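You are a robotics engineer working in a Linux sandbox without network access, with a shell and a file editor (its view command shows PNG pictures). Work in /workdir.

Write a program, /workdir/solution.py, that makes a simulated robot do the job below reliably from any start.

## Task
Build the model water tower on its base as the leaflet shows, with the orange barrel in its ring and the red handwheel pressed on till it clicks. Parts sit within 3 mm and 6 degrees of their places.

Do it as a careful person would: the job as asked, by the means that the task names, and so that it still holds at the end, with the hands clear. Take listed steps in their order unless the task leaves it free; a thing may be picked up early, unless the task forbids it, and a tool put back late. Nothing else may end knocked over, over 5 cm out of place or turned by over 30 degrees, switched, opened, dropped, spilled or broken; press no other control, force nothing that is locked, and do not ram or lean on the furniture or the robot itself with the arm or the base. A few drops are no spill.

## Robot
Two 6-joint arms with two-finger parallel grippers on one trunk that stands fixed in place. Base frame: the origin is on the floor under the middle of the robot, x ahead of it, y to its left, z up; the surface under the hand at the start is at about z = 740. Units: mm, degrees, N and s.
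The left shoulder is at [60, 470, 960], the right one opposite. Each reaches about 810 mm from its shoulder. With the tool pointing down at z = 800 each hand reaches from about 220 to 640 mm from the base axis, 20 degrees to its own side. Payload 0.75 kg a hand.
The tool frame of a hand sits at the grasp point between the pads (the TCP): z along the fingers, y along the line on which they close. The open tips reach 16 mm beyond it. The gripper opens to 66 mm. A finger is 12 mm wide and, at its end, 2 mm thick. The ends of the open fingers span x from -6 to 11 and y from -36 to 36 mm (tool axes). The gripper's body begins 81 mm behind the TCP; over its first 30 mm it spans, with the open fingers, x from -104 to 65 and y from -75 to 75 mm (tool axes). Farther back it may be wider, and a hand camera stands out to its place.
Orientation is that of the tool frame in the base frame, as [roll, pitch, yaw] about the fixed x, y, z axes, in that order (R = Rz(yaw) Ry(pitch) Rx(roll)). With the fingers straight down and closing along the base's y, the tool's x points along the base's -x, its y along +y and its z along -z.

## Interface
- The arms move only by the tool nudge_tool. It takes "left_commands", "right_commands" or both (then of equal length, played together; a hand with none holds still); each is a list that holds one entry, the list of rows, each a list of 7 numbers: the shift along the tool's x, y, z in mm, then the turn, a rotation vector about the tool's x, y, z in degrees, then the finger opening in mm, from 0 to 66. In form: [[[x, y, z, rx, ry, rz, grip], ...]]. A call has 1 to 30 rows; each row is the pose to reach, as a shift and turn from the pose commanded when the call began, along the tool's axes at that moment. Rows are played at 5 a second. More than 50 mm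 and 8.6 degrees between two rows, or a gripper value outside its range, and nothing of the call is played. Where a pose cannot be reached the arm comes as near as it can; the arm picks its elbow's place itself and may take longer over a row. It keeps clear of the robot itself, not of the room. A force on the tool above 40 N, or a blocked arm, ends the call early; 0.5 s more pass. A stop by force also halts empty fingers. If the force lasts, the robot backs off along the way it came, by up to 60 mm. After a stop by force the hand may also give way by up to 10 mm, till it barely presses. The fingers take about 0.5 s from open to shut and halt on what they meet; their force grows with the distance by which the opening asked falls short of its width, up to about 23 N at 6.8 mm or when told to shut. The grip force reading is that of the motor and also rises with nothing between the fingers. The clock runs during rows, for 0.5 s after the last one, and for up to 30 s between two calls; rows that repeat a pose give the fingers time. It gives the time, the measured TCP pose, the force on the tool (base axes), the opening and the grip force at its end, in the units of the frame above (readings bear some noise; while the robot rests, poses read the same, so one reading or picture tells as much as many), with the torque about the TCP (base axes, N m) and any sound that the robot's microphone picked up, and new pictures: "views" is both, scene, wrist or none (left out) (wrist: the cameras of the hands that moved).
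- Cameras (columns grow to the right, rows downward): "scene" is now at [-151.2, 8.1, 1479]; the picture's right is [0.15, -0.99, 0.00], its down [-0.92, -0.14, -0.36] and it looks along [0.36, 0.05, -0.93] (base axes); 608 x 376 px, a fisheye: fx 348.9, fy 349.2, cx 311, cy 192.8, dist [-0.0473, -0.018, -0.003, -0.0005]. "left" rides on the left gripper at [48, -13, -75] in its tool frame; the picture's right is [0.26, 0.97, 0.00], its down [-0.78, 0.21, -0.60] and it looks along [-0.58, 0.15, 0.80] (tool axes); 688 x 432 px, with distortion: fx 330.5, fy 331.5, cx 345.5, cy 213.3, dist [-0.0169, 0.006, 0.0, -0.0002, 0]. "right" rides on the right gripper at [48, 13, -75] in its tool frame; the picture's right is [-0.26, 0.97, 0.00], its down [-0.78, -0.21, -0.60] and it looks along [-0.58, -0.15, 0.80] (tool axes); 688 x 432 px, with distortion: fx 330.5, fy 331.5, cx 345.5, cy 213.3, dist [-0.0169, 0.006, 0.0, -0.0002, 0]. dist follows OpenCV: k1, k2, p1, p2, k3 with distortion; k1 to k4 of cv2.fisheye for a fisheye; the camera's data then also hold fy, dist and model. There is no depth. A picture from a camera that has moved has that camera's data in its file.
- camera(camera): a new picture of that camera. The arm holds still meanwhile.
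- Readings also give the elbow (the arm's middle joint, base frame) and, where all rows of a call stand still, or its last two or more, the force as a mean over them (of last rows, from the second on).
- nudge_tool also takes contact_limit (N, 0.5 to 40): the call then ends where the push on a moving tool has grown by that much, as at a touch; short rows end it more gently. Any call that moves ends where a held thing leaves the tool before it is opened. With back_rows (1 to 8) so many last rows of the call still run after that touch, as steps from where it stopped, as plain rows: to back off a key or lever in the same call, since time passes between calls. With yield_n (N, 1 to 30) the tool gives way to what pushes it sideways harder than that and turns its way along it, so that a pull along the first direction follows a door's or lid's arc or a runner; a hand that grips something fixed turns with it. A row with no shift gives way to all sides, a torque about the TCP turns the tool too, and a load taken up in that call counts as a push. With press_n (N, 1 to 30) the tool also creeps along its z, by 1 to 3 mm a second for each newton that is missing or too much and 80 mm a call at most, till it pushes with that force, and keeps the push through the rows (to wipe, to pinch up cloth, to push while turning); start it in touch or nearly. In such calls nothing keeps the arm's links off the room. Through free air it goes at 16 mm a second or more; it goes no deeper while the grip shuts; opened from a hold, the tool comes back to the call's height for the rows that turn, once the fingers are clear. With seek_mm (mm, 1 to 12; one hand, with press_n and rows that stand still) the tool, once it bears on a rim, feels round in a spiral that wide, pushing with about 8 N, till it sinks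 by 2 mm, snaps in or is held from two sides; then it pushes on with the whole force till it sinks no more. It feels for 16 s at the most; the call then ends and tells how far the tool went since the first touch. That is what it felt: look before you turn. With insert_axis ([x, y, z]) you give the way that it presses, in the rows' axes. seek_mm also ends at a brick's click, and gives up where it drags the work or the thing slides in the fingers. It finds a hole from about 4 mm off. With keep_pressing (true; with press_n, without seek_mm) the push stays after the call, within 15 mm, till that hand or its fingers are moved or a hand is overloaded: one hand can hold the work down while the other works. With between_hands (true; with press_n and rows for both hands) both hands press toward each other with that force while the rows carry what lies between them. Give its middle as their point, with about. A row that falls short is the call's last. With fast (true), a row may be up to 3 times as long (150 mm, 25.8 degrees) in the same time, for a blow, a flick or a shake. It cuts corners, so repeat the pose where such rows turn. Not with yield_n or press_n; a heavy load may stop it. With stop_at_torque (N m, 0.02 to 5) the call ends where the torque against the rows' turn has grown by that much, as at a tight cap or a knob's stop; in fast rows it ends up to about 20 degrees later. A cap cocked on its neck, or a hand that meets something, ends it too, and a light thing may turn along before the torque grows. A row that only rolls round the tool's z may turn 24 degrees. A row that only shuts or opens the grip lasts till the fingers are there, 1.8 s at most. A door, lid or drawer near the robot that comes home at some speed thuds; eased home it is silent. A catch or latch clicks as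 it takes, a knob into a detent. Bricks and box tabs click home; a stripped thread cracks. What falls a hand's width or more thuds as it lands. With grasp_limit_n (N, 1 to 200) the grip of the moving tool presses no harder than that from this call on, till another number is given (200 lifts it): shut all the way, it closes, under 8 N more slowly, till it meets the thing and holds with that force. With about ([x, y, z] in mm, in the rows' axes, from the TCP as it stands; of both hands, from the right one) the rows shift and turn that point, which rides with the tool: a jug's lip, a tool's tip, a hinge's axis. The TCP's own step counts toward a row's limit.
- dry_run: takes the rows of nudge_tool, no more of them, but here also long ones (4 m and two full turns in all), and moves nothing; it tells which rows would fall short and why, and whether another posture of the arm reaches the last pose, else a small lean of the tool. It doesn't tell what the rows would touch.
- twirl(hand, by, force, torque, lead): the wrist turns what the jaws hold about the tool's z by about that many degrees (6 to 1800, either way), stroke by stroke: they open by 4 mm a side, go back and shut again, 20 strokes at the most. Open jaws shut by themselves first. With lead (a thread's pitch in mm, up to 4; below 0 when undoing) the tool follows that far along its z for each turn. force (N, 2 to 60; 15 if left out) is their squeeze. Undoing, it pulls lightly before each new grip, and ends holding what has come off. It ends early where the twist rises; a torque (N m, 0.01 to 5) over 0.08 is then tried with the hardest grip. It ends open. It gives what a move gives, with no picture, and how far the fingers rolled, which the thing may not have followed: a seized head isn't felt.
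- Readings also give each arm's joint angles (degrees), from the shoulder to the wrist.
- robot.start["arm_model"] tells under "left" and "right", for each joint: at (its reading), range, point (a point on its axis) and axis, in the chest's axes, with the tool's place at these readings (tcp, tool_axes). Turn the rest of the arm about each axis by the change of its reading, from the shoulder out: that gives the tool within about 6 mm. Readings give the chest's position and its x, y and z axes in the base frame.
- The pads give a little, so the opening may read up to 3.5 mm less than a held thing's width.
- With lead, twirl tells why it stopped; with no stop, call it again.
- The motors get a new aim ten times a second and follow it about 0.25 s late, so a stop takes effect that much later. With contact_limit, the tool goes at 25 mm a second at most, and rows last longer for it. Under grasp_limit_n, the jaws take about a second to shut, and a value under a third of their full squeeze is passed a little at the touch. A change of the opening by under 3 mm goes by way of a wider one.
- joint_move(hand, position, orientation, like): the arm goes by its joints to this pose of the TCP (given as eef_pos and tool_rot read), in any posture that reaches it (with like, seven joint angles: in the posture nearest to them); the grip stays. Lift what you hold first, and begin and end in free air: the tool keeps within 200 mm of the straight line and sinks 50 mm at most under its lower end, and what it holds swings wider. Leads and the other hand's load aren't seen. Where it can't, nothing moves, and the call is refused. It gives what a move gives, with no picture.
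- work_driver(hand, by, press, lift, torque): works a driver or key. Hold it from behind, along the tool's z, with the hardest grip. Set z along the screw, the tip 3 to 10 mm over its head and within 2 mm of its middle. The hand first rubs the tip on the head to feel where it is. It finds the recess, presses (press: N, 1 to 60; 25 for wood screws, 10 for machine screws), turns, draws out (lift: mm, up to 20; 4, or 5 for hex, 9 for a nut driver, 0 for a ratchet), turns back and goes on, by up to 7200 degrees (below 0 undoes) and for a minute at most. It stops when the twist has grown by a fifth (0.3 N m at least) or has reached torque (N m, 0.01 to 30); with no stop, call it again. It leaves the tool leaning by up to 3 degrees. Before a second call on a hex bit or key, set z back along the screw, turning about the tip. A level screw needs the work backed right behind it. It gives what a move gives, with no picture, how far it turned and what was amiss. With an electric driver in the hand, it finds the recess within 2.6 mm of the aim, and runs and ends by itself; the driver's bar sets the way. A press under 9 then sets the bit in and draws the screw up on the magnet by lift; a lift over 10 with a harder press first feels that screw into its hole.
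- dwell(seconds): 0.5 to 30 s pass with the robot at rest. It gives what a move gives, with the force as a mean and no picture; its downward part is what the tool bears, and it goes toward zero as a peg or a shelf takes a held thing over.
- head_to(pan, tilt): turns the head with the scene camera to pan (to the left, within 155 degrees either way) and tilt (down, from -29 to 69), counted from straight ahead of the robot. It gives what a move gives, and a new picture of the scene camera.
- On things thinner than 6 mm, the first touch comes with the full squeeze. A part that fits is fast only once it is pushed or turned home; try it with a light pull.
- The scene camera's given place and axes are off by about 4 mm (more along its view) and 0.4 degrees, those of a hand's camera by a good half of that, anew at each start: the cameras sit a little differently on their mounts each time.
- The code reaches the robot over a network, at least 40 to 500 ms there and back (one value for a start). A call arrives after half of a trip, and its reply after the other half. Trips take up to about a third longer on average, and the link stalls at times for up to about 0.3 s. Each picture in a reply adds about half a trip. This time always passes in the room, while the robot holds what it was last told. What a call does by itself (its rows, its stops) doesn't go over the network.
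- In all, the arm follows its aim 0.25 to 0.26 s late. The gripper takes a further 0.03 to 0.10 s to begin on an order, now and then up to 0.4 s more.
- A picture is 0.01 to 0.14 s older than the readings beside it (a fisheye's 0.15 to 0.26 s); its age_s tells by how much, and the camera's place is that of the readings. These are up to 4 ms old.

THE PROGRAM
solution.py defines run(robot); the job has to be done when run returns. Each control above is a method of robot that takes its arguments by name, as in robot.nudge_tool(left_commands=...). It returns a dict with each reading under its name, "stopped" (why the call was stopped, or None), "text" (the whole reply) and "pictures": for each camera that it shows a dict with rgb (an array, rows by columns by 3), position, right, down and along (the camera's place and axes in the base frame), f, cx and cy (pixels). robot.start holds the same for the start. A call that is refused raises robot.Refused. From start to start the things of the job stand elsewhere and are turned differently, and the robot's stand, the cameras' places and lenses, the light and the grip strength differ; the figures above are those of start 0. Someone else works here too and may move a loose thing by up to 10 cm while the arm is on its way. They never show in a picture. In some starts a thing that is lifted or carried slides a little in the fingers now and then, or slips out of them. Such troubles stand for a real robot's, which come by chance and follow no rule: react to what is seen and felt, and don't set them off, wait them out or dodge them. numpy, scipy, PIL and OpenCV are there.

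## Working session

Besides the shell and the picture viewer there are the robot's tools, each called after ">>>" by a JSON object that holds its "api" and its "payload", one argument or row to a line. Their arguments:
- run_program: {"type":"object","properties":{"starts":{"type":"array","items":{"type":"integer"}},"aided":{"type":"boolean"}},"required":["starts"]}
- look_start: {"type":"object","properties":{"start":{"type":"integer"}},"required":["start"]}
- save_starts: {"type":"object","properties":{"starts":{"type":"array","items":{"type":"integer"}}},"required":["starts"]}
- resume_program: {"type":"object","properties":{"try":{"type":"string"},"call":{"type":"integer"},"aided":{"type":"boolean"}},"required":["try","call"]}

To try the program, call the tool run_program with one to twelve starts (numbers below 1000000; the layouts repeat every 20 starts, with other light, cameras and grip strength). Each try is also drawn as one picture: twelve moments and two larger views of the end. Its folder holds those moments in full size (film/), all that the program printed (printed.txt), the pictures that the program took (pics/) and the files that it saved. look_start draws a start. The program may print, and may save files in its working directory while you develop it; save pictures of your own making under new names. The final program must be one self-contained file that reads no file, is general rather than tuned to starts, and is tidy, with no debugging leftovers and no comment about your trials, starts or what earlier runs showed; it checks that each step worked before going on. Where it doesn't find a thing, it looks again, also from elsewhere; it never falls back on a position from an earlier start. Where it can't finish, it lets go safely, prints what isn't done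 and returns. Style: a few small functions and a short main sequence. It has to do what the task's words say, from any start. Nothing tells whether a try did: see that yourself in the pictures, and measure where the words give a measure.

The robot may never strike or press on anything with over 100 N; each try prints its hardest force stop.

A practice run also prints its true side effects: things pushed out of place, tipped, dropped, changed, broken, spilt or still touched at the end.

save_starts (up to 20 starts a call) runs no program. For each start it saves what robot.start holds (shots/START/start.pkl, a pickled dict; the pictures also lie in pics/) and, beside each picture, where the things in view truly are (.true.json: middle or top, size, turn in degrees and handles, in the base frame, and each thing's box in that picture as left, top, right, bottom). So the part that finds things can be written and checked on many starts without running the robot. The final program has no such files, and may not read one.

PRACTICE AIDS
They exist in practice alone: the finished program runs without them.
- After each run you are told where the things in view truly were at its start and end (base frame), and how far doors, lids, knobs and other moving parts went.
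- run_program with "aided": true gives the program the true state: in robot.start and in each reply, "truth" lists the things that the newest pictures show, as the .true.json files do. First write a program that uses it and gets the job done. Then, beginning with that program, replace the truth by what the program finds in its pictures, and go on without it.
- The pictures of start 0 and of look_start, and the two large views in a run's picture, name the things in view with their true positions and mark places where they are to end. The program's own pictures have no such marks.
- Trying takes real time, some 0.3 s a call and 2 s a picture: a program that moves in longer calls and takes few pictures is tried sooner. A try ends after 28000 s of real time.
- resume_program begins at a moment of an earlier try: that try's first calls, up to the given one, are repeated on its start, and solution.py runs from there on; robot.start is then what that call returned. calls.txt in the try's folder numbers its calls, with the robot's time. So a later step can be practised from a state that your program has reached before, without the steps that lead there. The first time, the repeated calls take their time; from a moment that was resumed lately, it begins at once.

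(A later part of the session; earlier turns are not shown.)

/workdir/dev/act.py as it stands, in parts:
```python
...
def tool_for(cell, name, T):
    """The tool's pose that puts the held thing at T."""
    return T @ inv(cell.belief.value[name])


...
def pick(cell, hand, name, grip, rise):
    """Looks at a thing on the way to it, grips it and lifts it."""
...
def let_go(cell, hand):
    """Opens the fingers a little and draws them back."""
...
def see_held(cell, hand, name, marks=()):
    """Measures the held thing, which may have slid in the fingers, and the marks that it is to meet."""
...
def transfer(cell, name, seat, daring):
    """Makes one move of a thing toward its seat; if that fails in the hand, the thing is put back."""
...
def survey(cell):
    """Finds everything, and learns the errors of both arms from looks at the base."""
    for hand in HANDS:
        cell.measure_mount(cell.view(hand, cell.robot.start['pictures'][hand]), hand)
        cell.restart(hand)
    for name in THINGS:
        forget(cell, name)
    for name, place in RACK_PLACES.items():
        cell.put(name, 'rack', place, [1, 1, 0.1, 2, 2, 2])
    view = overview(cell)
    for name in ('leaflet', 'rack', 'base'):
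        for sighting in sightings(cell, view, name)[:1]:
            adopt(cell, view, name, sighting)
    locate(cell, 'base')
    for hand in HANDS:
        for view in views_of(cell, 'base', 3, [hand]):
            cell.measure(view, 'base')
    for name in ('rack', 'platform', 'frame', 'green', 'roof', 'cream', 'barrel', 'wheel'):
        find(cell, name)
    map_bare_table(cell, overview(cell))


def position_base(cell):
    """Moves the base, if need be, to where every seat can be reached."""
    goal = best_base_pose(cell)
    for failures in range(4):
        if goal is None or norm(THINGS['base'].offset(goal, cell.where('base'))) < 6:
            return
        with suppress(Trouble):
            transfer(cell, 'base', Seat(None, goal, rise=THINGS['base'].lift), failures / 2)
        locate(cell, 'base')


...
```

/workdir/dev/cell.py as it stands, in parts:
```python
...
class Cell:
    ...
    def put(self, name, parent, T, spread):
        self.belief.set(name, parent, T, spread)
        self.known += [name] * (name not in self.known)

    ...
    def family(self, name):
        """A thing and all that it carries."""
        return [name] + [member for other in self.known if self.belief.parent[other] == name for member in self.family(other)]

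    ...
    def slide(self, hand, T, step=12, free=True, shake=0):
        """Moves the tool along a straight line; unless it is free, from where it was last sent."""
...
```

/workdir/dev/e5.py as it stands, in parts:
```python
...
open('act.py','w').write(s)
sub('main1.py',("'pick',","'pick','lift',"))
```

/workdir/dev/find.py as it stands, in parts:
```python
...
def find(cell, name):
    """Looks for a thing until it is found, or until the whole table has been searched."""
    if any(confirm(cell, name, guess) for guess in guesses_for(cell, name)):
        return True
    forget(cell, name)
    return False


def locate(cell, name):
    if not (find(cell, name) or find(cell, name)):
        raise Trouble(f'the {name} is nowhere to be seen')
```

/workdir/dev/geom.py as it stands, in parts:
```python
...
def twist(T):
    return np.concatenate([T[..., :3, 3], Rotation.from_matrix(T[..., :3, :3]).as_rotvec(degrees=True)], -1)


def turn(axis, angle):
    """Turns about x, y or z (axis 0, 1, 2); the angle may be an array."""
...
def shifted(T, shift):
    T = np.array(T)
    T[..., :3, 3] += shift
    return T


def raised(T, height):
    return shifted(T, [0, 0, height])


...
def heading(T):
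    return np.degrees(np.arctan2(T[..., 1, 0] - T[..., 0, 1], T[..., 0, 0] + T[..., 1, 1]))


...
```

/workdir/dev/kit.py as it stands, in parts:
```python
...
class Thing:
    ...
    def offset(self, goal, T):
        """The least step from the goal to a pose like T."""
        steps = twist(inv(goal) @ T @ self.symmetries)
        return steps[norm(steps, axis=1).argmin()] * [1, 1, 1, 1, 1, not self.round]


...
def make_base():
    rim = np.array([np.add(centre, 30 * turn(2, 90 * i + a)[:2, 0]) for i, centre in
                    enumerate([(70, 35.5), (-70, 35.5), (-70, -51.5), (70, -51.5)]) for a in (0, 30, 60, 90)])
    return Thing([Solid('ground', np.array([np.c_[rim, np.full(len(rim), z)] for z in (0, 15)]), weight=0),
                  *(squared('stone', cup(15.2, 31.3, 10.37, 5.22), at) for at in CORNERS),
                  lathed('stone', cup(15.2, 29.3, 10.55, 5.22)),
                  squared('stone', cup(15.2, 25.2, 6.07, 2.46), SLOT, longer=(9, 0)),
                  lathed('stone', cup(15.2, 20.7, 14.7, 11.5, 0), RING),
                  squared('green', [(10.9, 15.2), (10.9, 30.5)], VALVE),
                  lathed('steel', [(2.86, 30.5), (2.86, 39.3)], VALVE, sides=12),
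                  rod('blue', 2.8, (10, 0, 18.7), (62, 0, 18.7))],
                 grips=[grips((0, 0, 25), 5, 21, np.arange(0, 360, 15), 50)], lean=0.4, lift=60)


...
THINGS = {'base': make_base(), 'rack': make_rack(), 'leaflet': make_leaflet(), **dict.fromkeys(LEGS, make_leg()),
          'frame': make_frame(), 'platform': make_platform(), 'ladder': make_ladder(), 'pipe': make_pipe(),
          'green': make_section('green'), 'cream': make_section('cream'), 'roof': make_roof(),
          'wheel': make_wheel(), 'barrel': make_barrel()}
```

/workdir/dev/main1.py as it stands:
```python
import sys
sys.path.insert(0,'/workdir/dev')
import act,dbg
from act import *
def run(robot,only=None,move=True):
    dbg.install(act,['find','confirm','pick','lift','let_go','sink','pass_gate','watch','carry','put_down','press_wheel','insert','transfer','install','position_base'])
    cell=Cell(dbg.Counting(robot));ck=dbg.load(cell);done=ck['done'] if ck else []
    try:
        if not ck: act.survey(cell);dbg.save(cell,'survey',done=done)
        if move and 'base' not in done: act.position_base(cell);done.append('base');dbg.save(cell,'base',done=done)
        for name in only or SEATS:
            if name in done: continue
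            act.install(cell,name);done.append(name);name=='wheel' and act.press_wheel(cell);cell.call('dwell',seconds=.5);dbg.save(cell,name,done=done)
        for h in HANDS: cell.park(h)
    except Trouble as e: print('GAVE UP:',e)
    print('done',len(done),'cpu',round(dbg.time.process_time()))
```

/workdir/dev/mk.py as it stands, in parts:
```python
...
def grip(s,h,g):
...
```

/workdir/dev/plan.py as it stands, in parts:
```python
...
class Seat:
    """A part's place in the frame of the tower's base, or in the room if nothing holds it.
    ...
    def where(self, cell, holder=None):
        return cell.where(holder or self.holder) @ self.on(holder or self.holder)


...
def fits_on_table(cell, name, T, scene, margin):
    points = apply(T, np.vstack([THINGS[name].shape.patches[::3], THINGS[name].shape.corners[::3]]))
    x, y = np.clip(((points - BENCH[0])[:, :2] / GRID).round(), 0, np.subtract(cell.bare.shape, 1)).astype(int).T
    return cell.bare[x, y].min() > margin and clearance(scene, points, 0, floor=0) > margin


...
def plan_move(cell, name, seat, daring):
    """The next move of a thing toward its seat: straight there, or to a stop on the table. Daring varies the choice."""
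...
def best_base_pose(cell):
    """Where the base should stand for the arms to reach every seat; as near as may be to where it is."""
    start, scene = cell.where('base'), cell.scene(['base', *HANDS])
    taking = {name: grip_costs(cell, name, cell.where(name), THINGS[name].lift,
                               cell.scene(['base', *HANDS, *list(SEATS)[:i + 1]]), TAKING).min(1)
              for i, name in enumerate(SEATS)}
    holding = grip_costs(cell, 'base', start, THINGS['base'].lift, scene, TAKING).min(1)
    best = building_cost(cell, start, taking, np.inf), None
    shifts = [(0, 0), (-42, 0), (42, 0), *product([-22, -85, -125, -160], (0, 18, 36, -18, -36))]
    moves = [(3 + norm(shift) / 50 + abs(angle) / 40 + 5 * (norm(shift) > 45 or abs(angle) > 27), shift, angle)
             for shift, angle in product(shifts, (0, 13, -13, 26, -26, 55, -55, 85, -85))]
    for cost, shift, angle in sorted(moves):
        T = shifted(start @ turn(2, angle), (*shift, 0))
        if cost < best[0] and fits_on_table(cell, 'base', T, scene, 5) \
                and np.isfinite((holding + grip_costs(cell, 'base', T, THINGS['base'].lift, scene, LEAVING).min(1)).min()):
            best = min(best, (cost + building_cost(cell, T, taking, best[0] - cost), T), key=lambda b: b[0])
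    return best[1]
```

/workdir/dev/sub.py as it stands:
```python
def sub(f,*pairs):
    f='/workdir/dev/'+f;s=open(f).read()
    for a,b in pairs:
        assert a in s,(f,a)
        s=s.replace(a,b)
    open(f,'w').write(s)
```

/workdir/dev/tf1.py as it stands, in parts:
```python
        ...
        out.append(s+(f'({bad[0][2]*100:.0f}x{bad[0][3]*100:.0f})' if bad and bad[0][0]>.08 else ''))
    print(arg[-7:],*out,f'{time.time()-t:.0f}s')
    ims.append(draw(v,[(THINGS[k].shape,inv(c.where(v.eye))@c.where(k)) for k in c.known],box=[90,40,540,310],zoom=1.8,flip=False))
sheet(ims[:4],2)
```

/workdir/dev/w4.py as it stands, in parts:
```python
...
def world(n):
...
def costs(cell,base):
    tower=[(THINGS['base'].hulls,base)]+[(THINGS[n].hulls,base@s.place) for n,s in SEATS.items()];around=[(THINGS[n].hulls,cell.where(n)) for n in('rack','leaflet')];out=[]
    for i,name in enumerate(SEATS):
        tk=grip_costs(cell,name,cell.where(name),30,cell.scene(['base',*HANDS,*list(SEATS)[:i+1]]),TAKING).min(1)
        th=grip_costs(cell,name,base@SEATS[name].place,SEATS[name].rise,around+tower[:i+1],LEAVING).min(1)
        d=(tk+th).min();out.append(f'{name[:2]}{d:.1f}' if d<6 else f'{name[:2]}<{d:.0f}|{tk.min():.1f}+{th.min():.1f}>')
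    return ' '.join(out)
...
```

```bash
cd /workdir/dev; cat > e6.py <<'E'
from sub import sub
sub('kit.py',(", lean=0.4, lift=60)",", lean=0.4, lift=24)"))
sub('plan.py',("""        T = shifted(start @ turn(2, angle), (*shift, 0))
        if cost < best[0] and fits_on_table(cell, 'base', T, scene, 5) \\
""","""        *way, T = (shifted(start @ turn(2, share * angle), share * np.r_[shift, 0]) for share in (0.25, 0.5, 0.75, 1))
        if cost < best[0] and fits_on_table(cell, 'base', T, scene, 5) \\
                and all(fits_on_table(cell, 'base', on_way, scene, 0) for on_way in way) \\
"""))
sub('act.py',('''def position_base(cell):
    """Moves the base, if need be, to where every seat can be reached."""
    goal = best_base_pose(cell)
    for failures in range(4):
        if goal is None or norm(THINGS['base'].offset(goal, cell.where('base'))) < 6:
            return
        with suppress(Trouble):
            transfer(cell, 'base', Seat(None, goal, rise=THINGS['base'].lift), failures / 2)
        locate(cell, 'base')
''','''def drag_base(cell, goal, daring):
    """Slides the base over the table. It is too heavy to be carried, so the hand only takes some of its weight."""
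    move = plan_move(cell, 'base', Seat(None, goal, rise=THINGS['base'].lift), daring)
    hand, lag = move.hand, np.zeros(3)
    try:
        pick(cell, hand, 'base', move.grip, move.rise)
        for _ in range(4):
            cell.slide(hand, tool_for(cell, 'base', shifted(raised(goal, move.rise), lag)), 4, False)
            see_held(cell, hand, 'base')
            miss = twist(goal @ inv(cell.where('base')))[5], (goal - cell.where('base'))[:3, 3] * [1, 1, 0]
            if abs(miss[0]) < 3 and norm(miss[1]) < 5:
                break
            lag = np.clip(lag + 0.8 * miss[1], -15, 15)
        cell.slide(hand, raised(cell.where(hand), goal[2, 3] - cell.where('base')[2, 3] - 2), 4, False)
    finally:
        if cell.grip[hand] == 0:
            let_go(cell, hand)


def position_base(cell):
    """Moves the base, while it is bare and if need be, to where every seat can be reached."""
    for failures in range(4):
        goal = best_base_pose(cell) if cell.family('base') == ['base'] else None
        if goal is None:
            return
        with suppress(Trouble):
            drag_base(cell, goal, failures / 2)
        locate(cell, 'base')
'''),("""        find(cell, name)
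    map_bare""","""        find(cell, name)
    locate(cell, 'base')
    map_bare"""))
sub('main1.py',("'position_base']","'position_base','drag_base']"))
E
python e6.py; cat > w6.py <<'E'
from w4 import *
import time
for n in map(int,sys.argv[1:]):
    c=world(n);t=time.time();out=[]
    for k in range(3):
        B=c.where('base');G=best_base_pose(c)
        if G is None: break
        out.append(f'{(G-B)[:2,3].round()} {round(heading(G@inv(B)))}');c.put('base',None,G,[1]*6)
    B=c.where('base');print(n,B[:2,3].round(),round(heading(B)),out,f'{time.time()-t:.0f}s\n   ',costs(c,B),flush=True)
E
(python w6.py 0 1 2 3 4 5 6 7 8 9 > /tmp/a.txt 2>&1 &  python w6.py 10 11 12 13 14 15 16 17 18 19 > /tmp/b.txt 2>&1; wait); cat /tmp/a.txt /tmp/b.txt
```

```text
Still running in the background as job /tmp/bash_jobs.1000/f3fca6056501 (pid 7759).
```

```bash
cat /tmp/a.txt /tmp/b.txt; top -bn1 | head -12
```

```text
0 [414. -32.] -164 [] 5s
    le0.4 le1.2 le0.3 le0.9 fr0.7 pl0.4 la1.7 pi1.5 gr0.5 cr0.6 ro0.6 wh1.9 ba1.8
1 [406.  15.] 29 ['[-125.  -18.] 26'] 96s
    le0.8 le0.4 le0.6 le0.3 fr0.9 pl0.7 la2.2 pi1.2 gr0.8 cr0.8 ro0.7 wh3.2 ba1.4
2 [464. -61.] -154 ['[-22.  36.] 26', '[-22.   0.] 0'] 99s
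    le1.0 le2.6 le0.6 le2.3 fr0.7 pl0.4 la2.3 pi2.2 gr0.6 cr0.7 ro0.6 wh2.0 ba2.4
3 [402. -78.] -105 [] 43s
    le0.6 le1.2 le1.3 le3.7 fr0.7 pl0.5 la2.5 pi1.9 gr0.5 cr0.6 ro0.5 wh<inf|1.0+0.8> ba2.8
4 [415.   3.] -8 ['[-42.   0.] 0', '[-42.   0.] 0'] 122s
    le0.7 le0.5 le1.1 le0.4 fr0.9 pl0.6 la2.5 pi1.4 gr0.8 cr0.8 ro0.6 wh3.4 ba1.2
5 [526. -11.] -105 ['[-22.  36.] 85'] 49s
    le0.9 le2.2 le1.6 le4.0 fr2.0 pl1.1 la2.5 pi2.1 gr1.2 cr1.1 ro1.3 wh<inf|0.7+0.7> ba1.2
6 [446. -17.] -92 [] 27s
    le0.3 le0.7 le0.7 le1.8 fr1.0 pl0.6 la2.3 pi1.6 gr0.8 cr0.7 ro0.9 wh<inf|1.3+0.7> ba2.8
7 [521.   9.] -113 ['[-22.  18.] -26'] 34s
    le0.8 le1.6 le0.9 le1.8 fr2.0 pl1.1 la2.2 pi1.9 gr1.2 cr1.4 ro1.3 wh4.2 ba1.2
10 [443. -57.] -115 ['[-22.  36.] -26'] 111s
    le0.6 le1.3 le0.9 le2.2 fr0.7 pl0.5 la2.2 pi1.9 gr0.6 cr0.6 ro0.8 wh<inf|0.8+0.9> ba1.2
11 [525. -15.] -149 ['[-22.  36.] 26'] 85s
    le1.0 le3.0 le0.6 le2.2 fr2.0 pl<inf|0.3+0.5> la2.3 pi2.4 gr1.1 cr1.1 ro1.3 wh1.9 ba3.8
12 [445.  -8.] 45 [] 61s
    le1.7 le0.6 le1.0 le0.4 fr1.0 pl0.7 la2.6 pi1.5 gr0.7 cr0.7 ro0.8 wh3.1 ba<inf|0.3+0.9>
13 [340. -26.] -180 [] 3s
    le0.3 le0.6 le0.3 le0.3 fr0.7 pl0.4 la1.3 pi1.2 gr0.5 cr0.6 ro0.5 wh<inf|0.7+inf> ba3.7
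14 [512.   9.] -119 ['[-22.  36.] -26'] 90s
    le1.3 le1.6 le0.7 le1.5 fr2.0 pl1.0 la1.9 pi1.9 gr1.3 cr1.3 ro1.3 wh3.4 ba1.3
15 [460. -23.] -97 [] 56s
    le0.7 le1.1 le1.1 le2.8 fr1.0 pl0.7 la2.3 pi1.9 gr0.7 cr0.7 ro0.7 wh<inf|1.0+0.7> ba2.6
16 [514.   0.] -81 [] 41s
    le0.6 le1.1 le1.4 le2.8 fr1.9 pl1.1 la3.4 pi1.9 gr1.1 cr1.1 ro1.3 wh2.7 ba1.2
top - 02:58:40 up 11:35,  0 users,  load average: 4.02, 3.56, 2.33
Tasks: 84 total, 3 running, 81 sleep, 0 d-sleep, 0 stopped, 0 zombie
%Cpu(s): 97.6 us,  2.4 sy,  0.0 ni,  0.0 id,  0.0 wa,  0.0 hi,  0.0 si,  0.0 st 
MiB Mem :   3984.7 total,   3159.9 free,    655.3 used,    427.7 buff/cache     
MiB Swap:      0.0 total,      0.0 free,      0.0 used.   3329.5 avail Mem 

  PID USER      PR  NI    VIRT    RES    SHR S  %CPU  %MEM     TIME+ COMMAND
 7765 agent     20   0  506600 152404  46684 R  99.2   3.7   9:39.96 python3.13
 7766 agent     20   0  545016 190840  46552 R  99.2   4.7   9:40.20 python3.13
    1 root      10 -10   66332  13852   9888 S   0.0   0.3   2:31.52 process_a+
    2 root      20   0       0      0      0 S   0.0   0.0   0:00.01 kthreadd
    3 root      20   0       0      0      0 S   0.0   0.0   0:00.00 pool_work+
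```

```bash
cd /workdir/dev; pkill -f w6.py; cat /tmp/a.txt /tmp/b.txt | grep -A1 "^8 \|^9 \|^17\|^18\|^19"; sed -i 's/for name in only or SEATS:/for name in SEATS if only is None else only:/' main1.py; cat build.py; cat ../solution.py; echo "export OMP_NUM_THREADS=1 OPENBLAS_NUM_THREADS=1" > env.sh
```

```text
8 [442.   7.] 46 ['[-42.   0.] 26'] 83s
    le1.6 le0.6 le0.7 le0.3 fr1.3 pl0.8 la2.4 pi1.5 gr0.8 cr0.7 ro0.9 wh3.0 ba<8|0.2+0.8>
# build.py [dev]: writes ../solution.py (the final program, or the stub that runs the logging driver)
import sys,re
if sys.argv[1:]==['dev']:
    open('../solution.py','w').write("import sys\nsys.path.insert(0, '/workdir/dev')\nimport main1\n\n\ndef run(robot):\n    main1.run(robot)\n");sys.exit()
out=[open('head.txt').read()]
for m in('geom','arm','belief','kit','vis','cell','find','plan','act'):
    L=[l for l in open(m+'.py').read().splitlines() if not re.match(r'from (geom|arm|belief|kit|vis|cell|find|plan) import',l) and not l.endswith('# DEV')]
    out.append('\n'.join(L).strip('\n')+'\n\n\n')
open('../solution.py','w').write(''.join(out).rstrip('\n')+'\n')
import sys
sys.path.insert(0, '/workdir/dev')
import main1


def run(robot):
    main1.run(robot)
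```

```bash
cd /workdir/dev; printf "import sys\nsys.path.insert(0, '/workdir/dev')\nimport main1\n\n\ndef run(robot):\n    main1.run(robot, only=[])\n" > ../solution.py
```

```text
(no output)
```

>>> {"api": "run_program", "payload": {
  "starts": [45,48,51,41,53]
}}

```text
start 45: the program ran to its end; ended at 450 s after 156 calls; force stops 0; side effects: none; picture: runs/022_start45/film.png
truly, at the start (base frame, mm): tower base middle [549.0, -39.0, 759.0], turned 170.0 degrees; tower leg middle [617.0, 296.0, 805.0], turned -96.0 degrees; tower leg middle [611.0, 244.0, 805.0], turned -96.0 degrees; tower leg middle [605.0, 191.0, 805.0], turned -96.0 degrees; tower leg middle [599.0, 138.0, 805.0], turned -96.0 degrees; grey brace frame middle [489.0, -431.0, 759.0], turned -176.0 degrees; tower platform middle [617.0, -363.0, 767.0], turned -67.0 degrees; blue standpipe middle [540.0, 285.0, 816.0], turned -96.0 degrees; yellow model ladder middle [533.0, 185.0, 815.0], turned -96.0 degrees; green tank section middle [373.0, -27.0, 761.0], turned 139.0 degrees; cream tank section middle [392.0, -240.0, 769.0], turned 145.0 degrees; red tank roof middle [370.0, -510.0, 760.0], turned 65.0 degrees; orange model barrel middle [361.0, 215.0, 756.0], turned -166.0 degrees; red handwheel middle [507.0, 398.0, 746.0], turned 167.0 degrees; rusty roadside barrier middle [655.0, 813.0, 752.0], turned -86.0 degrees; tank board middle [514.0, -298.0, 748.0], turned -87.0 degrees
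truly, at the end (base frame, mm): tower base middle [493.0, -1.0, 759.0], turned -106.0 degrees; tower leg middle [617.0, 296.0, 805.0], turned -96.0 degrees; tower leg middle [611.0, 244.0, 805.0], turned -96.0 degrees; tower leg middle [605.0, 191.0, 805.0], turned -96.0 degrees; tower leg middle [599.0, 138.0, 805.0], turned -96.0 degrees; grey brace frame middle [489.0, -431.0, 759.0], turned -176.0 degrees; tower platform middle [617.0, -363.0, 767.0], turned -67.0 degrees; blue standpipe middle [540.0, 285.0, 816.0], turned -96.0 degrees; yellow model ladder middle [533.0, 185.0, 815.0], turned -96.0 degrees; green tank section middle [373.0, -27.0, 761.0], turned 139.0 degrees; cream tank section middle [392.0, -240.0, 769.0], turned 145.0 degrees; red tank roof middle [370.0, -510.0, 760.0], turned 65.0 degrees; orange model barrel middle [361.0, 215.0, 756.0], turned -166.0 degrees; red handwheel middle [507.0, 398.0, 746.0], turned 167.0 degrees; tank board middle [514.0, -298.0, 748.0], turned -87.0 degrees; girder board middle [534.0, 225.0, 753.0], turned -96.0 degrees
done 1 cpu 104

start 48: the program ran to its end; ended at 300 s after 107 calls; force stops 0; side effects: none; picture: runs/022_start48/film.png
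truly, at the start (base frame, mm): tower base middle [487.0, -1.0, 759.0], turned 20.0 degrees; tower leg middle [599.0, 311.0, 805.0], turned -92.0 degrees; tower leg middle [597.0, 258.0, 805.0], turned -92.0 degrees; tower leg middle [595.0, 205.0, 805.0], turned -92.0 degrees; tower leg middle [593.0, 152.0, 805.0], turned -92.0 degrees; grey brace frame middle [589.0, -196.0, 761.0], turned -155.0 degrees; tower platform middle [651.0, -406.0, 761.0], turned 83.0 degrees; blue standpipe middle [523.0, 294.0, 816.0], turned -92.0 degrees; yellow model ladder middle [523.0, 194.0, 815.0], turned -92.0 degrees; green tank section middle [407.0, -195.0, 769.0], turned 89.0 degrees; cream tank section middle [387.0, -294.0, 769.0], turned -178.0 degrees; red tank roof middle [470.0, -330.0, 768.0], turned 62.0 degrees; orange model barrel middle [364.0, 182.0, 756.0], turned 10.0 degrees; red handwheel middle [462.0, 417.0, 746.0], turned -8.0 degrees; tank board middle [505.0, -310.0, 748.0], turned -90.0 degrees; rusty roadside barrier middle [655.0, 813.0, 752.0], turned -86.0 degrees
truly, at the end (base frame, mm): tower base middle [443.0, 0.0, 759.0], turned 33.0 degrees; tower leg middle [599.0, 311.0, 805.0], turned -92.0 degrees; tower leg middle [597.0, 258.0, 805.0], turned -92.0 degrees; tower leg middle [595.0, 205.0, 805.0], turned -92.0 degrees; tower leg middle [593.0, 152.0, 805.0], turned -92.0 degrees; grey brace frame middle [589.0, -196.0, 761.0], turned -155.0 degrees; tower platform middle [651.0, -406.0, 761.0], turned 83.0 degrees; blue standpipe middle [523.0, 294.0, 816.0], turned -92.0 degrees; yellow model ladder middle [523.0, 194.0, 815.0], turned -92.0 degrees; green tank section middle [407.0, -195.0, 769.0], turned 89.0 degrees; cream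 tank section middle [387.0, -294.0, 769.0], turned -178.0 degrees; red tank roof middle [470.0, -330.0, 768.0], turned 62.0 degrees; orange model barrel middle [364.0, 182.0, 756.0], turned 10.0 degrees; red handwheel middle [462.0, 417.0, 746.0], turned -8.0 degrees; tank board middle [505.0, -310.0, 748.0], turned -90.0 degrees; girder board middle [521.0, 234.0, 753.0], turned -92.0 degrees
done 1 cpu 95

start 51: the program ran to its end; ended at 303 s after 104 calls; force stops 0; side effects: none; picture: runs/022_start51/film.png
truly, at the start (base frame, mm): tower base middle [546.0, -43.0, 759.0], turned -175.0 degrees; tower leg middle [577.0, 298.0, 805.0], turned -92.0 degrees; tower leg middle [575.0, 245.0, 805.0], turned -92.0 degrees; tower leg middle [573.0, 192.0, 805.0], turned -92.0 degrees; tower leg middle [572.0, 140.0, 805.0], turned -92.0 degrees; grey brace frame middle [540.0, -202.0, 763.0], turned 110.0 degrees; tower platform middle [646.0, -397.0, 761.0], turned -19.0 degrees; blue standpipe middle [502.0, 281.0, 816.0], turned -92.0 degrees; yellow model ladder middle [502.0, 181.0, 815.0], turned -92.0 degrees; green tank section middle [378.0, -212.0, 769.0], turned -54.0 degrees; cream tank section middle [481.0, -488.0, 761.0], turned 123.0 degrees; red tank roof middle [436.0, -336.0, 768.0], turned 59.0 degrees; red handwheel middle [360.0, 1.0, 746.0], turned 177.0 degrees; tank board middle [498.0, -308.0, 748.0], turned -89.0 degrees; water tower leaflet middle [796.0, -93.0, 873.0], turned -91.0 degrees; rusty roadside barrier middle [655.0, 813.0, 752.0], turned -86.0 degrees
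truly, at the end (base frame, mm): tower base middle [457.0, -32.0, 759.0], turned -119.0 degrees; tower leg middle [577.0, 298.0, 805.0], turned -92.0 degrees; tower leg middle [575.0, 245.0, 805.0], turned -92.0 degrees; tower leg middle [573.0, 192.0, 805.0], turned -92.0 degrees; tower leg middle [572.0, 140.0, 805.0], turned -92.0 degrees; grey brace frame middle [540.0, -202.0, 763.0], turned 110.0 degrees; tower platform middle [646.0, -397.0, 761.0], turned -19.0 degrees; blue standpipe middle [502.0, 281.0, 816.0], turned -92.0 degrees; yellow model ladder middle [502.0, 181.0, 815.0], turned -92.0 degrees; green tank section middle [378.0, -212.0, 769.0], turned -54.0 degrees; cream tank section middle [481.0, -488.0, 761.0], turned 123.0 degrees; red tank roof middle [436.0, -336.0, 768.0], turned 59.0 degrees; red handwheel middle [360.0, 1.0, 746.0], turned 177.0 degrees; tank board middle [498.0, -308.0, 748.0], turned -89.0 degrees; girder board middle [499.0, 221.0, 753.0], turned -92.0 degrees
done 1 cpu 88

start 41: the program ran to its end; ended at 403 s after 124 calls; force stops 0; side effects: none; picture: runs/022_start41/film.png
truly, at the start (base frame, mm): tower base middle [531.0, 25.0, 759.0], turned 3.0 degrees; tower leg middle [580.0, 320.0, 805.0], turned -90.0 degrees; tower leg middle [580.0, 267.0, 805.0], turned -90.0 degrees; tower leg middle [580.0, 214.0, 805.0], turned -90.0 degrees; tower leg middle [580.0, 161.0, 805.0], turned -90.0 degrees; grey brace frame middle [582.0, -218.0, 762.0], turned -56.0 degrees; tower platform middle [605.0, -383.0, 767.0], turned 104.0 degrees; blue standpipe middle [505.0, 300.0, 816.0], turned -90.0 degrees; yellow model ladder middle [509.0, 200.0, 815.0], turned -90.0 degrees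; green tank section middle [359.0, -245.0, 766.0], turned -102.0 degrees; cream tank section middle [476.0, -506.0, 761.0], turned 106.0 degrees; red tank roof middle [364.0, -386.0, 766.0], turned 63.0 degrees; orange model barrel middle [413.0, 421.0, 756.0], turned 65.0 degrees; red handwheel middle [497.0, 398.0, 746.0], turned 176.0 degrees; girder board middle [505.0, 240.0, 753.0], turned -90.0 degrees; tank board middle [505.0, -310.0, 748.0], turned -90.0 degrees
truly, at the end (base frame, mm): tower base middle [396.0, 14.0, 759.0], turned -83.0 degrees; tower leg middle [581.0, 321.0, 805.0], turned -90.0 degrees; tower leg middle [580.0, 268.0, 805.0], turned -90.0 degrees; tower leg middle [580.0, 215.0, 805.0], turned -90.0 degrees; tower leg middle [580.0, 162.0, 805.0], turned -90.0 degrees; grey brace frame middle [582.0, -218.0, 762.0], turned -56.0 degrees; tower platform middle [605.0, -383.0, 767.0], turned 104.0 degrees; blue standpipe middle [505.0, 301.0, 816.0], turned -90.0 degrees; yellow model ladder middle [509.0, 201.0, 815.0], turned -90.0 degrees; green tank section middle [359.0, -245.0, 766.0], turned -102.0 degrees; cream tank section middle [476.0, -506.0, 761.0], turned 106.0 degrees; red tank roof middle [364.0, -386.0, 766.0], turned 63.0 degrees; orange model barrel middle [413.0, 421.0, 756.0], turned 65.0 degrees; red handwheel middle [497.0, 398.0, 746.0], turned 176.0 degrees; tank board middle [505.0, -310.0, 748.0], turned -90.0 degrees; girder board middle [505.0, 241.0, 753.0], turned -90.0 degrees
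done 1 cpu 120

start 53: the program ran to its end; ended at 453 s after 151 calls; force stops 0; side effects: none; picture: runs/022_start53/film.png
truly, at the start (base frame, mm): tower base middle [340.0, -18.0, 759.0], turned -180.0 degrees; tower leg middle [480.0, 320.0, 805.0], turned -90.0 degrees; tower leg middle [480.0, 267.0, 805.0], turned -90.0 degrees; tower leg middle [480.0, 214.0, 805.0], turned -90.0 degrees; tower leg middle [480.0, 161.0, 805.0], turned -90.0 degrees; grey brace frame middle [465.0, -240.0, 765.0], turned -90.0 degrees; tower platform middle [503.0, -459.0, 760.0], turned -143.0 degrees; blue standpipe middle [405.0, 300.0, 816.0], turned -90.0 degrees; yellow model ladder middle [409.0, 200.0, 815.0], turned -90.0 degrees; green tank section middle [368.0, -183.0, 769.0], turned -28.0 degrees; cream tank section middle [589.0, -274.0, 761.0], turned 55.0 degrees; red tank roof middle [314.0, -357.0, 768.0], turned -32.0 degrees; orange model barrel middle [535.0, 304.0, 751.0], turned -92.0 degrees; red handwheel middle [325.0, 90.0, 746.0], turned -102.0 degrees; tank board middle [405.0, -310.0, 748.0], turned -90.0 degrees; girder board middle [405.0, 240.0, 753.0], turned -90.0 degrees
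truly, at the end (base frame, mm): tower base middle [382.0, -19.0, 759.0], turned -180.0 degrees; tower leg middle [480.0, 320.0, 805.0], turned -90.0 degrees; tower leg middle [480.0, 267.0, 805.0], turned -90.0 degrees; tower leg middle [480.0, 214.0, 805.0], turned -90.0 degrees; tower leg middle [480.0, 161.0, 805.0], turned -90.0 degrees; grey brace frame middle [465.0, -240.0, 765.0], turned -90.0 degrees; tower platform middle [503.0, -459.0, 760.0], turned -143.0 degrees; blue standpipe middle [405.0, 300.0, 816.0], turned -90.0 degrees; yellow model ladder middle [409.0, 200.0, 815.0], turned -90.0 degrees; green tank section middle [368.0, -183.0, 769.0], turned -28.0 degrees; cream tank section middle [589.0, -274.0, 761.0], turned 55.0 degrees; red tank roof middle [314.0, -357.0, 768.0], turned -32.0 degrees; red handwheel middle [325.0, 90.0, 746.0], turned -102.0 degrees; tank board middle [405.0, -310.0, 748.0], turned -90.0 degrees; girder board middle [405.0, 240.0, 753.0], turned -90.0 degrees; green rag middle [577.0, 526.0, 761.0], its own corners [[582.0, 586.0, 742.0], [495.0, 551.0, 742.0], [649.0, 549.0, 762.0], [679.0, 539.0, 741.0]], 24% lying open
done 1 cpu 152
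```

```bash
cd /workdir/runs; for s in 45 48 51 41 53; do echo == $s; sed -n '/position_base/,$p' 022_start$s/log.txt | grep -v "travel\|sight\|confirm\|grip \|relax" | awk '/lift .* base/{p=1} /let_go/{p=0} /plan base|!!|find/{print;next} p' | cut -c1-150; done
```

```text
== 45
 276.9 #83    plan base right lean 30 w21 from [542.7 -56.  741.4] 169 tilt 0 to seat [520.7 -20.  741.4] -106 0.0s
 302.2 #92     lift right base 24
 304.1 #93      slide right by [ 0.  0. 24.] miss [ -4.2  -3.4 -23. ] [-0.7  1.6 -0.7] F[  5.5   7.3 -11.4] w20.7
 304.1 #94      see 094_right base True m0.79 n427 d[-1.  -0.4  0.6 -0.9  1.4  0.3] sd[1.5 0.8 1.  1.3 2.4 1.2] 
 309.8 #97    !! Trouble the right arm cannot reach far enough
 309.8 #97   find base
 324.9 #103    plan base right lean 30 w21 from [537.3 -61.4 740.6] 169 tilt 0 to seat [515.3 -25.4 740.6] -106 0.1s
 351.3 #113     lift right base 24
 353.1 #114      slide right by [ 0.  0. 24.] miss [ -4.   -3.9 -21.9] [-0.8  1.2 -0.5] F[ 5.   4.2 -8.2] w19.7
 353.1 #115      see 115_right base True m0.77 n403 d[-0.7 -0.2 -0.1 -0.3  1.1  0.2] sd[1.5 0.7 1.  1.2 2.5 1.2] 
 359.0 #116    slide right by [-17.2  37.   21.8] miss [ -3.8  -3.6 -11.1] [-1.   0.8  0.2] F[-6.6 -4.8 -4.7] w19.7
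 359.0 #117    see 117_right base True m0.75 n395 d[-0.7  0.1 -0.2  0.2  1.7 -0.7] sd[1.1 0.5 0.7 0.8 1.8 0.8] 
 361.0 #118    slide right by [ 7.1  6.8 11.3] miss [ -2.7  -3.9 -11.4] [-0.7  0.9  0.2] F[-8.  -7.3 -5.7] w19.7
 361.0 #119    see 119_right base True m0.75 n395 d[-0.  0.  0.  0.  0. -0.] sd[1.1 0.5 0.7 0.8 1.8 0.8] 
 363.9 #120    slide right by [  0.    0.  -14.6] miss [0.3 0.  2.2] [-0.1 -0.3  0.2] F[-9.1 -7.8  4.9] w19.7
 368.8 #123   find base
 383.0 #129    plan base right lean 30 w21 from [515.7 -27.3 740.8] -106 tilt 0 to seat [493.7  -9.3 740.8] -106 0.1s
 412.8 #139     lift right base 24
 414.6 #140      slide right by [ 0.  0. 24.] miss [ -4.1  -2.7 -22.9] [-1.4  1.   0.2] F[ 5.7  5.1 -9.4] w20.7
 414.6 #141      see 141_right base True m0.73 n436 d[-0.6  0.2 -0.3  0.6  1.5 -0.4] sd[1.5 0.8 1.  1.3 2.4 1.2] 
 417.6 #142    slide right by [-17.3  20.4  23.4] miss [ -6.7  -4.4 -21.8] [-1.9  1.7  0.5] F[-4.5 -4.8 -5.7] w20.7
 417.6 #143    see 143_right base True m0.73 n426 d[-0.9  0.3 -0.1  0.7  2.  -0.8] sd[1.1 0.6 0.7 0.9 1.7 0.8] 
 419.5 #144    slide right by [12.9  8.7 22. ] miss [ -4.6  -4.4 -13.6] [-1.   0.8  0.2] F[-7.5 -7.  -4.5] w20.7
 419.5 #145    see 145_right base True m0.73 n426 d[-0.  0.  0.  0.  0. -0.] sd[1.1 0.6 0.7 0.9 1.7 0.8] 
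 422.5 #146    slide right by [  0.    0.  -12.4] miss [1.3 0.1 1.1] [ 0.  -0.2  0.1] F[-1.6 -3.  11.8] w20.7
 427.4 #149   find base
== 48
 237.6 #81    plan base left lean 20 w21 from [483.1  11.6 740.4] 21 tilt 0 to seat [441.1  11.6 740.4] 34 0.1s
 262.8 #90     lift left base 24
 264.4 #91      slide left by [ 0.  0. 24.] miss [ -5.6   5.1 -22.9] [1.9 1.5 0.1] F[  0.3  -0.1 -11. ] w19.9
 264.4 #92      see 092_left base True m0.67 n450 d[ 0.4 -1.2 -0.3 -1.9 -0.8 -2.5] sd[0.8 1.5 1.  2.4 1.3 1.2] 
 267.6 #93    slide left by [-37.   -5.1  22.8] miss [ -1.5   7.3 -23.4] [ 1.5  1.3 -0.1] F[ 7.9 -7.5 -8.2] w19.9
 267.6 #94    see 094_left base True m0.68 n450 d[ 0.2 -0.8 -0.2 -1.8 -0.5 -0.9] sd[0.6 1.  0.7 1.7 1.  0.8] 
 269.0 #95    slide left by [  3.2 -13.7  23.6] miss [ -3.6   4.9 -12.3] [0.9 1.  0.1] F[-4.9  7.3 -6.1] w19.8
 269.0 #96    see 096_left base True m0.69 n450 d[ 0.  -0.1 -0.  -0.2 -0.1  0. ] sd[0.6 1.  0.7 1.7 1.  0.8] 
 271.3 #97    slide left by [  0.    0.  -13.7] miss [-1.3  0.6  2.1] [0.1 0.  0.1] F[-2.9  3.9  6.6] w19.9
 275.5 #100   find base
== 51
 237.5 #78    plan base right lean 30 w21 from [546.6 -52.3 740.9] -175 tilt 0 to seat [461.6 -34.3 740.9] -120 0.1s
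 267.1 #87     lift right base 24
 268.7 #88      slide right by [ 0.  0. 24.] miss [ -5.5  -4.2 -23.4] [-1.4  1.7  0.3] F[ 3.7  3.  -8.6] w20.3
 268.7 #89      see 089_right base True m0.74 n450 d[-1.  -0.7  0.3 -1.3  2.  -2.4] sd[1.4 1.  1.  1.6 2.2 1.2] 
 274.0 #90    slide right by [-78.   22.   23.3] miss [ -4.5  -4.  -14.3] [-1.2  1.   0.2] F[-4.4 -5.4 -6.5] w19.9
 274.0 #91    see 091_right base True m0.72 n450 d[-0.6 -0.1 -1.2  0.4  0.6 -4.3] sd[1.  0.7 0.7 1.2 1.5 0.8] 
 275.4 #92    slide right by [ 8.8  7.  15.4] miss [ -3.3  -3.6 -10.1] [-0.7  0.7  0.2] F[-5.4 -5.4 -6.3] w19.9
 275.4 #93    see 093_right base True m0.71 n450 d[ 0.  -0.  -0.1  0.  -0.1  0. ] sd[1.  0.8 0.7 1.2 1.5 0.8] 
 277.7 #94    slide right by [  0.    0.  -15.8] miss [ 1.5 -1.3  1.3] [ 0.2 -0.1  0.1] F[-2.5 -3.6  6.8] w19.9
 281.8 #97   find base
== 41
 315.5 #97    plan base left lean 30 w21 from [532.3  29.3 740.4] 3 tilt 0 to seat [407.3  11.3 740.4] -82 0.1s
 358.3 #106     lift left base 24
 360.2 #107      slide left by [ 0.  0. 24.] miss [ -4.2   3.4 -24.3] [1.1 1.4 0. ] F[ 7.3 -8.3 -9.7] w20.0
 360.2 #108      see 108_left base True m0.75 n450 d[ 1.  -0.8  0.3 -1.6 -1.7  2.7] sd[1.4 1.  1.  1.6 2.2 1.2] 
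 369.2 #110    slide left by [-117.6  -20.5   24.1] miss [-1.  4. -9.] [ 1.1  0.4 -0.1] F[-5.2  5.6 -5.7] w19.8
 369.2 #111    see 111_left base True m0.70 n450 d[ 0.7 -0.2 -0.2 -0.  -0.9  3.8] sd[1.  0.7 0.7 1.2 1.5 0.8] 
 371.2 #112    slide left by [ 2.3 -7.2  9.2] miss [-1.2  3.8 -9.1] [ 0.9  0.3 -0.1] F[-5.8  6.2 -5.3] w19.8
 371.2 #113    see 113_left base True m0.69 n450 d[ 0.  0.  0.  0. -0.  0.] sd[0.9 0.8 0.7 1.2 1.5 0.8] 
 374.3 #114    slide left by [  0.    0.  -16.9] miss [-1.1  1.7  1.3] [ 0.3 -0.2 -0.8] F[-1.1  3.3  5.1] w20.0
 379.5 #117   find base
== 53
 387.5 #125    plan base right lean 0 w21 from [345.8 -27.6 739.6] -180 tilt 0 to seat [387.8 -27.6 739.6] -180 0.3s
 406.4 #134     lift right base 24
 407.9 #135      slide right by [ 0.  0. 24.] miss [ -4.   -5.8 -15.6] [-1.6  1.1  0.1] F[ -1.3  -1.6 -10.2] w19.8
 407.9 #136      see 136_right base True m0.69 n434 d[-0.2  0.  -0.   0.   0.5 -2.4] sd[0.8 1.5 1.  2.4 1.3 1.2] 
 411.3 #137    slide right by [46.3  6.1 15.6] miss [-2.4 -3.6 -9.4] [-1.1  0.7  0. ] F[-5.3 -7.  -7.3] w19.8
 411.3 #138    see 138_right base True m0.68 n435 d[ 0.   0.1  0.   0.1  0.  -0. ] sd[0.6 1.1 0.7 1.7 1.  0.8] 
 412.7 #139    slide right by [4.7 7.1 9.4] miss [-2.2 -4.2 -9.8] [-1.3  0.7 -0. ] F[-5.2 -7.  -5.9] w19.8
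 412.7 #140    see 140_right base True m0.68 n435 d[ 0.  -0.  -0.  -0.1 -0.  -0. ] sd[0.6 1.1 0.7 1.7 1.  0.8] 
 415.3 #141    slide right by [  0.    0.  -16.2] miss [ 0.3 -1.1  2.2] [0.  0.  0.2] F[-5.9 -7.2  5.8] w19.9
 420.0 #144   find base
```

```bash
cd /workdir/runs; awk '/install frame/{p=1} p' 021_start47/log.txt | grep -v "travel\|grip \|relax" | cut -c1-170 | sed -n 1,90p
```

```text
 754.9 #403  install frame
 754.9 #403   transfer frame 0.0
 754.9 #403    plan frame right lean 30 w4 from [ 526.9 -218.6  756.3] -19 tilt 6 to seat [502.5  36.1 807.9] -84 0.0s
 754.9 #403    pick right frame [ 4 0] 30
 759.3 #405     see 405_right frame True m0.61 n450 d[ 0.5 -0.7 -0.3  0.1 -0.1 -0.1] sd[1.6 1.6 2.1 1.8 1.8 2.5] 
 762.1 #407     slide right by [4.6 6.  1.5] miss [ -3.8  -0.8 -15.1] [-0.7  1.5  0.3] F[-5.6 -2.2  2.1] w20.5
 762.1 #408     see 408_right frame True m0.59 n450 d[-0.2 -0.2  0.2 -0.1 -0.   0. ] sd[0.3 0.3 0.3 0.3 0.2 0.1] 
 763.2 #409     slide right by [7.4 7.5 0.2] miss [ -3.2  -0.4 -15.3] [-0.5  1.7 -0.1] F[-4.8 -1.6  2.6] w20.5
 763.2 #410     see 410_right frame True m0.57 n450 d[-0.1  0.   0.5  0.5  0.7  0. ] sd[0.2 0.2 0.3 0.2 0.1 0.1] 
 764.4 #411     slide right by [6.5 6.3 1.9] miss [ -2.1  -2.4 -10.8] [-0.4  1.2 -0.3] F[-3.9 -2.3  4.5] w20.8
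 765.4 #412     slide right by [ 2.1  2.4 10.8] miss [ -1.9   0.9 -10.8] [-0.5  0.8  0.2] F[1.9 0.6 0.3] w20.2
 766.6 #413     slide right by [ 1.9 -0.9 10.8] miss [ -2.2   0.8 -10.8] [-0.2  0.8 -0.2] F[4.6 2.6 0.7] w20.5
 767.5 #414     slide right by [ 2.2 -0.8 10.8] miss [ -3.   -0.2 -10.8] [-0.2  1.   0. ] F[ 5.8  2.3 -0.2] w20.5
 768.9 #415     !! Lost the frame is not where it should be
 768.9 #415    let_go right
 773.0 #418     slide right by [-10.2 -19.9  44.7] miss [ -0.4   1.  -16.7] [-0.7  1.1  0.1] F[ 5.4  2.3 -2.1] w19.0
 773.0 #418   find frame
 773.0 #418    confirm frame
 777.3 #421     sight 421_right frame 0.36[0.57, 0.63, 1.0]@[516, -216, 756] 0.33[0.56, 0.59, 1.0]@[516, -216, 756] 0.33[0.56, 0.59, 1.0]@[516, -216, 756] 1.6s
 781.9 #423     sight 423_right frame 0.34[0.57, 0.59, 1.0]@[516, -217, 755] 0.33[0.57, 0.59, 1.0]@[516, -217, 755] 0.33[0.57, 0.59, 1.0]@[516, -217, 755] 1.7s
 781.9 #423     see 423_right frame True m0.56 n450 d[-0.3 -0.4 -0.3 -0.2 -0.  -0.1] sd[0.5 0.5 0.5 0.4 0.3 0.2] 
 781.9 #423     -> True
 781.9 #423    -> True
 781.9 #423   transfer frame 0.5
 781.9 #423    plan frame right lean 30 w4 from [ 515.6 -216.7  755.7] -25 tilt 6 to seat [502.5  36.1 807.9] -84 0.0s
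 781.9 #423    pick right frame [ 4 0] 30
 793.8 #426     see 426_right frame True m0.61 n450 d[ 0.4  0.2  0.4  0.4 -0.4 -0.1] sd[1.6 1.6 2.  1.8 1.8 2.5] 
 796.8 #428     slide right by [11.8 -5.5  5.1] miss [-1.1  0.1 -2.4] [-0.3  0.3  0.1] F[-2.5 -2.6  1.2] w19.8
 796.8 #429     see 429_right frame True m0.60 n450 d[-0.2 -0.4 -0.5  0.   0.   0.1] sd[0.3 0.3 0.3 0.2 0.2 0.1] 
 798.1 #430     slide right by [  9.7  -4.8 -11.8] miss [ -3.9  -2.9 -14.4] [-0.9  1.3  0.1] F[-3.8 -3.5  1.9] w19.8
 798.1 #431     see 431_right frame True m0.61 n450 d[-0.  -0.4  0.1  0.1  0.1  0.3] sd[0.3 0.3 0.3 0.2 0.2 0.1] 
 799.2 #432     slide right by [11.4 -1.4  2.3] miss [-2.3  4.3 -8. ] [-0.5  0.9  0.6] F[-8.7 -2.5 11.7] w19.8
 800.3 #433     slide right by [ 2.3 -4.3  8. ] miss [-1.   0.9 -7.2] [-0.2  0.4 -0.1] F[1.7 4.9 1.9] w19.8
 801.3 #434     slide right by [ 1.  -0.9  7.2] miss [-1.   0.2 -7. ] [-0.2  0.4 -0.1] F[ 2.3  1.9 -1.2] w19.8
 802.3 #435     slide right by [ 1.  -0.2  7. ] miss [-1.1 -0.6 -7.1] [-0.3  0.5 -0.1] F[ 3.   2.4 -1.2] w19.8
 803.7 #436     !! Lost the frame is not where it should be
 803.7 #436    let_go right
 807.8 #439     slide right by [-25.2  14.6  40.6] miss [ -0.4  -0.7 -15.9] [-0.7  0.9 -0.2] F[ 3.6  2.6 -3.6] w20.0
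 807.8 #439   find frame
 807.8 #439    confirm frame
 813.0 #442     sight 442_right frame 0.28[0.54, 0.51, 1.0]@[512, -217, 753] 0.26[0.53, 0.49, 1.0]@[512, -217, 754] 0.19[0.38, 0.49, 1.0]@[516, -215, 749] 1.4s
 818.4 #444     sight 444_right frame 0.35[0.6, 0.59, 1.0]@[512, -218, 754] 0.35[0.59, 0.59, 1.0]@[512, -218, 754] 0.23[0.41, 0.55, 1.0]@[511, -222, 747] 1.4s
 818.4 #444     see 444_right frame True m0.59 n450 d[ 0.7  0.2  0.2 -0.3 -0.1  0.1] sd[0.5 0.5 0.5 0.4 0.3 0.2] 
 818.4 #444     -> True
 818.4 #444    -> True
 818.4 #444   transfer frame 1.0
 818.4 #444    plan frame right lean 30 w4 from [ 511.9 -217.3  753.8] -116 tilt 6 to seat [502.4  36.1 808. ] -84 0.0s
 818.4 #444    pick right frame [ 4 0] 30
 824.0 #446     see 446_right frame True m0.58 n450 d[0.1 0.3 0.3 0.1 0.1 0.2] sd[1.6 1.6 2.  1.8 1.8 2.5] 
 826.9 #448     slide right by [8.5 9.3 2.9] miss [ -4.7  -1.8 -16.5] [-0.8  1.6 -0. ] F[-4.  -2.2  1.8] w20.0
 826.9 #449     see 449_right frame True m0.59 n450 d[ 0.  -0.5  0.  -0.  -0.  -0.1] sd[0.3 0.3 0.3 0.3 0.2 0.1] 
 828.1 #450     slide right by [9.7 8.4 1.9] miss [ -3.4  -0.6 -13.9] [-0.5  1.4  0.1] F[-4.8 -2.4  2.9] w20.0
 828.1 #451     see 451_right frame False m0.19 n450 d[ 0.6 -0.1 -0.3 -0.   0.  -0. ] sd[0.2 0.2 0.3 0.2 0.2 0.1] 
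 829.2 #452     slide right by [8.  6.8 1. ] miss [-1.5 -1.1 -8.8] [-0.1  0.9 -0.1] F[-7.  -4.2  9.9] w20.2
 830.2 #453     slide right by [1.5 1.1 8.8] miss [-1.3 -0.5 -8.8] [-0.6  0.7 -0.3] F[2.8 0.4 1.6] w20.0
 831.1 #454     slide right by [1.3 0.5 8.8] miss [-1.8  0.4 -8.3] [-0.3  0.6  0. ] F[ 2.1  1.  -2. ] w20.0
 832.1 #455     slide right by [ 1.8 -0.4  8.3] miss [-1.9 -0.1 -8.6] [-0.5  0.8  0.2] F[ 1.4  0.3 -3.2] w20.0
 833.5 #456     !! Lost the frame is not where it should be
 833.5 #456    let_go right
 837.7 #459     slide right by [-14.8 -20.4  43.2] miss [ -1.1   0.8 -15.4] [-0.6  1.   0.2] F[ 5.1  2.7 -2.8] w19.0
 837.7 #459   find frame
 837.7 #459    confirm frame
 841.9 #462     sight 462_right frame 0.34[0.56, 0.62, 1.0]@[506, -217, 754] 0.33[0.56, 0.59, 1.0]@[506, -217, 754] 0.33[0.56, 0.59, 1.0]@[506, -217, 754] 1.6s
 846.6 #464     sight 464_right frame 0.34[0.56, 0.61, 1.0]@[506, -217, 754] 0.34[0.55, 0.61, 1.0]@[506, -217, 754] 0.33[0.56, 0.6, 1.0]@[506, -217, 754] 1.8s
 846.6 #464     see 464_right frame True m0.56 n450 d[-0.1 -0.4 -0.  -0.2 -0.  -0.1] sd[0.5 0.5 0.5 0.4 0.3 0.2] 
 846.6 #464     -> True
 846.6 #464    -> True
 846.6 #464   transfer frame 1.5
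 846.6 #464    plan frame right lean 30 w4 from [ 505.8 -217.2  754.3] -29 tilt 6 to seat [502.4  36.  808. ] -84 0.0s
 846.6 #464    pick right frame [ 4 0] 30
 852.2 #466     see 466_right frame True m0.64 n450 d[-0.1 -0.4 -0.1 -0.2  0.1  0.2] sd[1.6 1.6 2.  1.8 1.8 2.5] 
 854.9 #468     slide right by [10.7 -5.   1.5] miss [-0.1  0.4 -0.2] [-0.   0.2  0.1] F[-3.  -2.   1.7] w20.5
 854.9 #469     see 469_right frame True m0.62 n450 d[-0.   0.1  0.3  0.1 -0.   0. ] sd[0.3 0.3 0.3 0.1 0.2 0.1] 
 856.3 #470     slide right by [  8.9  -5.1 -13.3] miss [ -3.4  -2.7 -14.7] [-1.2  1.4  0.1] F[-3.6 -3.   1.8] w20.5
 856.3 #471     see 471_right frame True m0.59 n450 d[ 0.  -0.1  0.3  0.  -0.  -0. ] sd[0.3 0.3 0.3 0.1 0.1 0.1] 
 857.5 #472     slide right by [11.  -1.5  2.8] miss [-2.4  2.7 -6.3] [-0.5  0.7  0.5] F[-7.7 -3.7 11.6] w19.8
 858.5 #473     slide right by [ 2.4 -2.7  6.3] miss [-0.1  0.4 -5.7] [-0.3  0.3 -0.1] F[ 1.3  0.3 -0.5] w20.5
 859.3 #474     slide right by [ 0.1 -0.4  5.7] miss [ 0.   0.3 -5.8] [-0.3  0.3 -0.1] F[ 2.7  2.8 -0.9] w20.5
 860.2 #475     slide right by [-0.  -0.3  5.8] miss [-0.1  0.5 -6.1] [-0.2  0.4 -0.1] F[2.7 1.7 1.2] w20.2
 861.6 #476     lift right frame 30
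 863.5 #477      slide right by [ 0.  0. 30.] miss [ -3.   -2.1 -17.6] [-0.9  1.3  0.1] F[ 1.8  2.  -3.5] w3.0
 863.5 #478      see 478_right frame False m0.35 n428 d[-0.1  1.6  0.   0.1  0.1 -0.5] sd[0.4 1.3 1.3 2.5 1.2 1.2] 
 863.5 #478    insert right frame
 863.5 #478     carry right frame
 868.1 #479     watch right frame 61.5
 873.6 #481     pass_gate right frame 2
 873.6 #483      see 482_left base True m0.77 n367 d[-0.  0. -0. -0.  0. -0.] sd[1.  1.  0.5 0.2 0.1 0.5] 
 873.6 #483      see 482_left leg 1 True m0.57 n173 d[ 0.3 -0.2  0.2 -0.2 -0.5  0.1] sd[0.5 0.4 0.4 0.7 0.7 0.7] 
 873.6 #483      see 482_left leg 2 True m0.66 n165 d[ 0.1  0.1 -0.2 -0.  -1.6  0.4] sd[0.5 0.4 0.4 0.7 0.7 0.7] 
 873.6 #483      see 482_left leg 3 True m0.79 n59 d[ 0.1 -0.3  0.4 -0.2  0.9  0.2] sd[0.5 0.4 0.4 0.7 0.7 0.7] 
```

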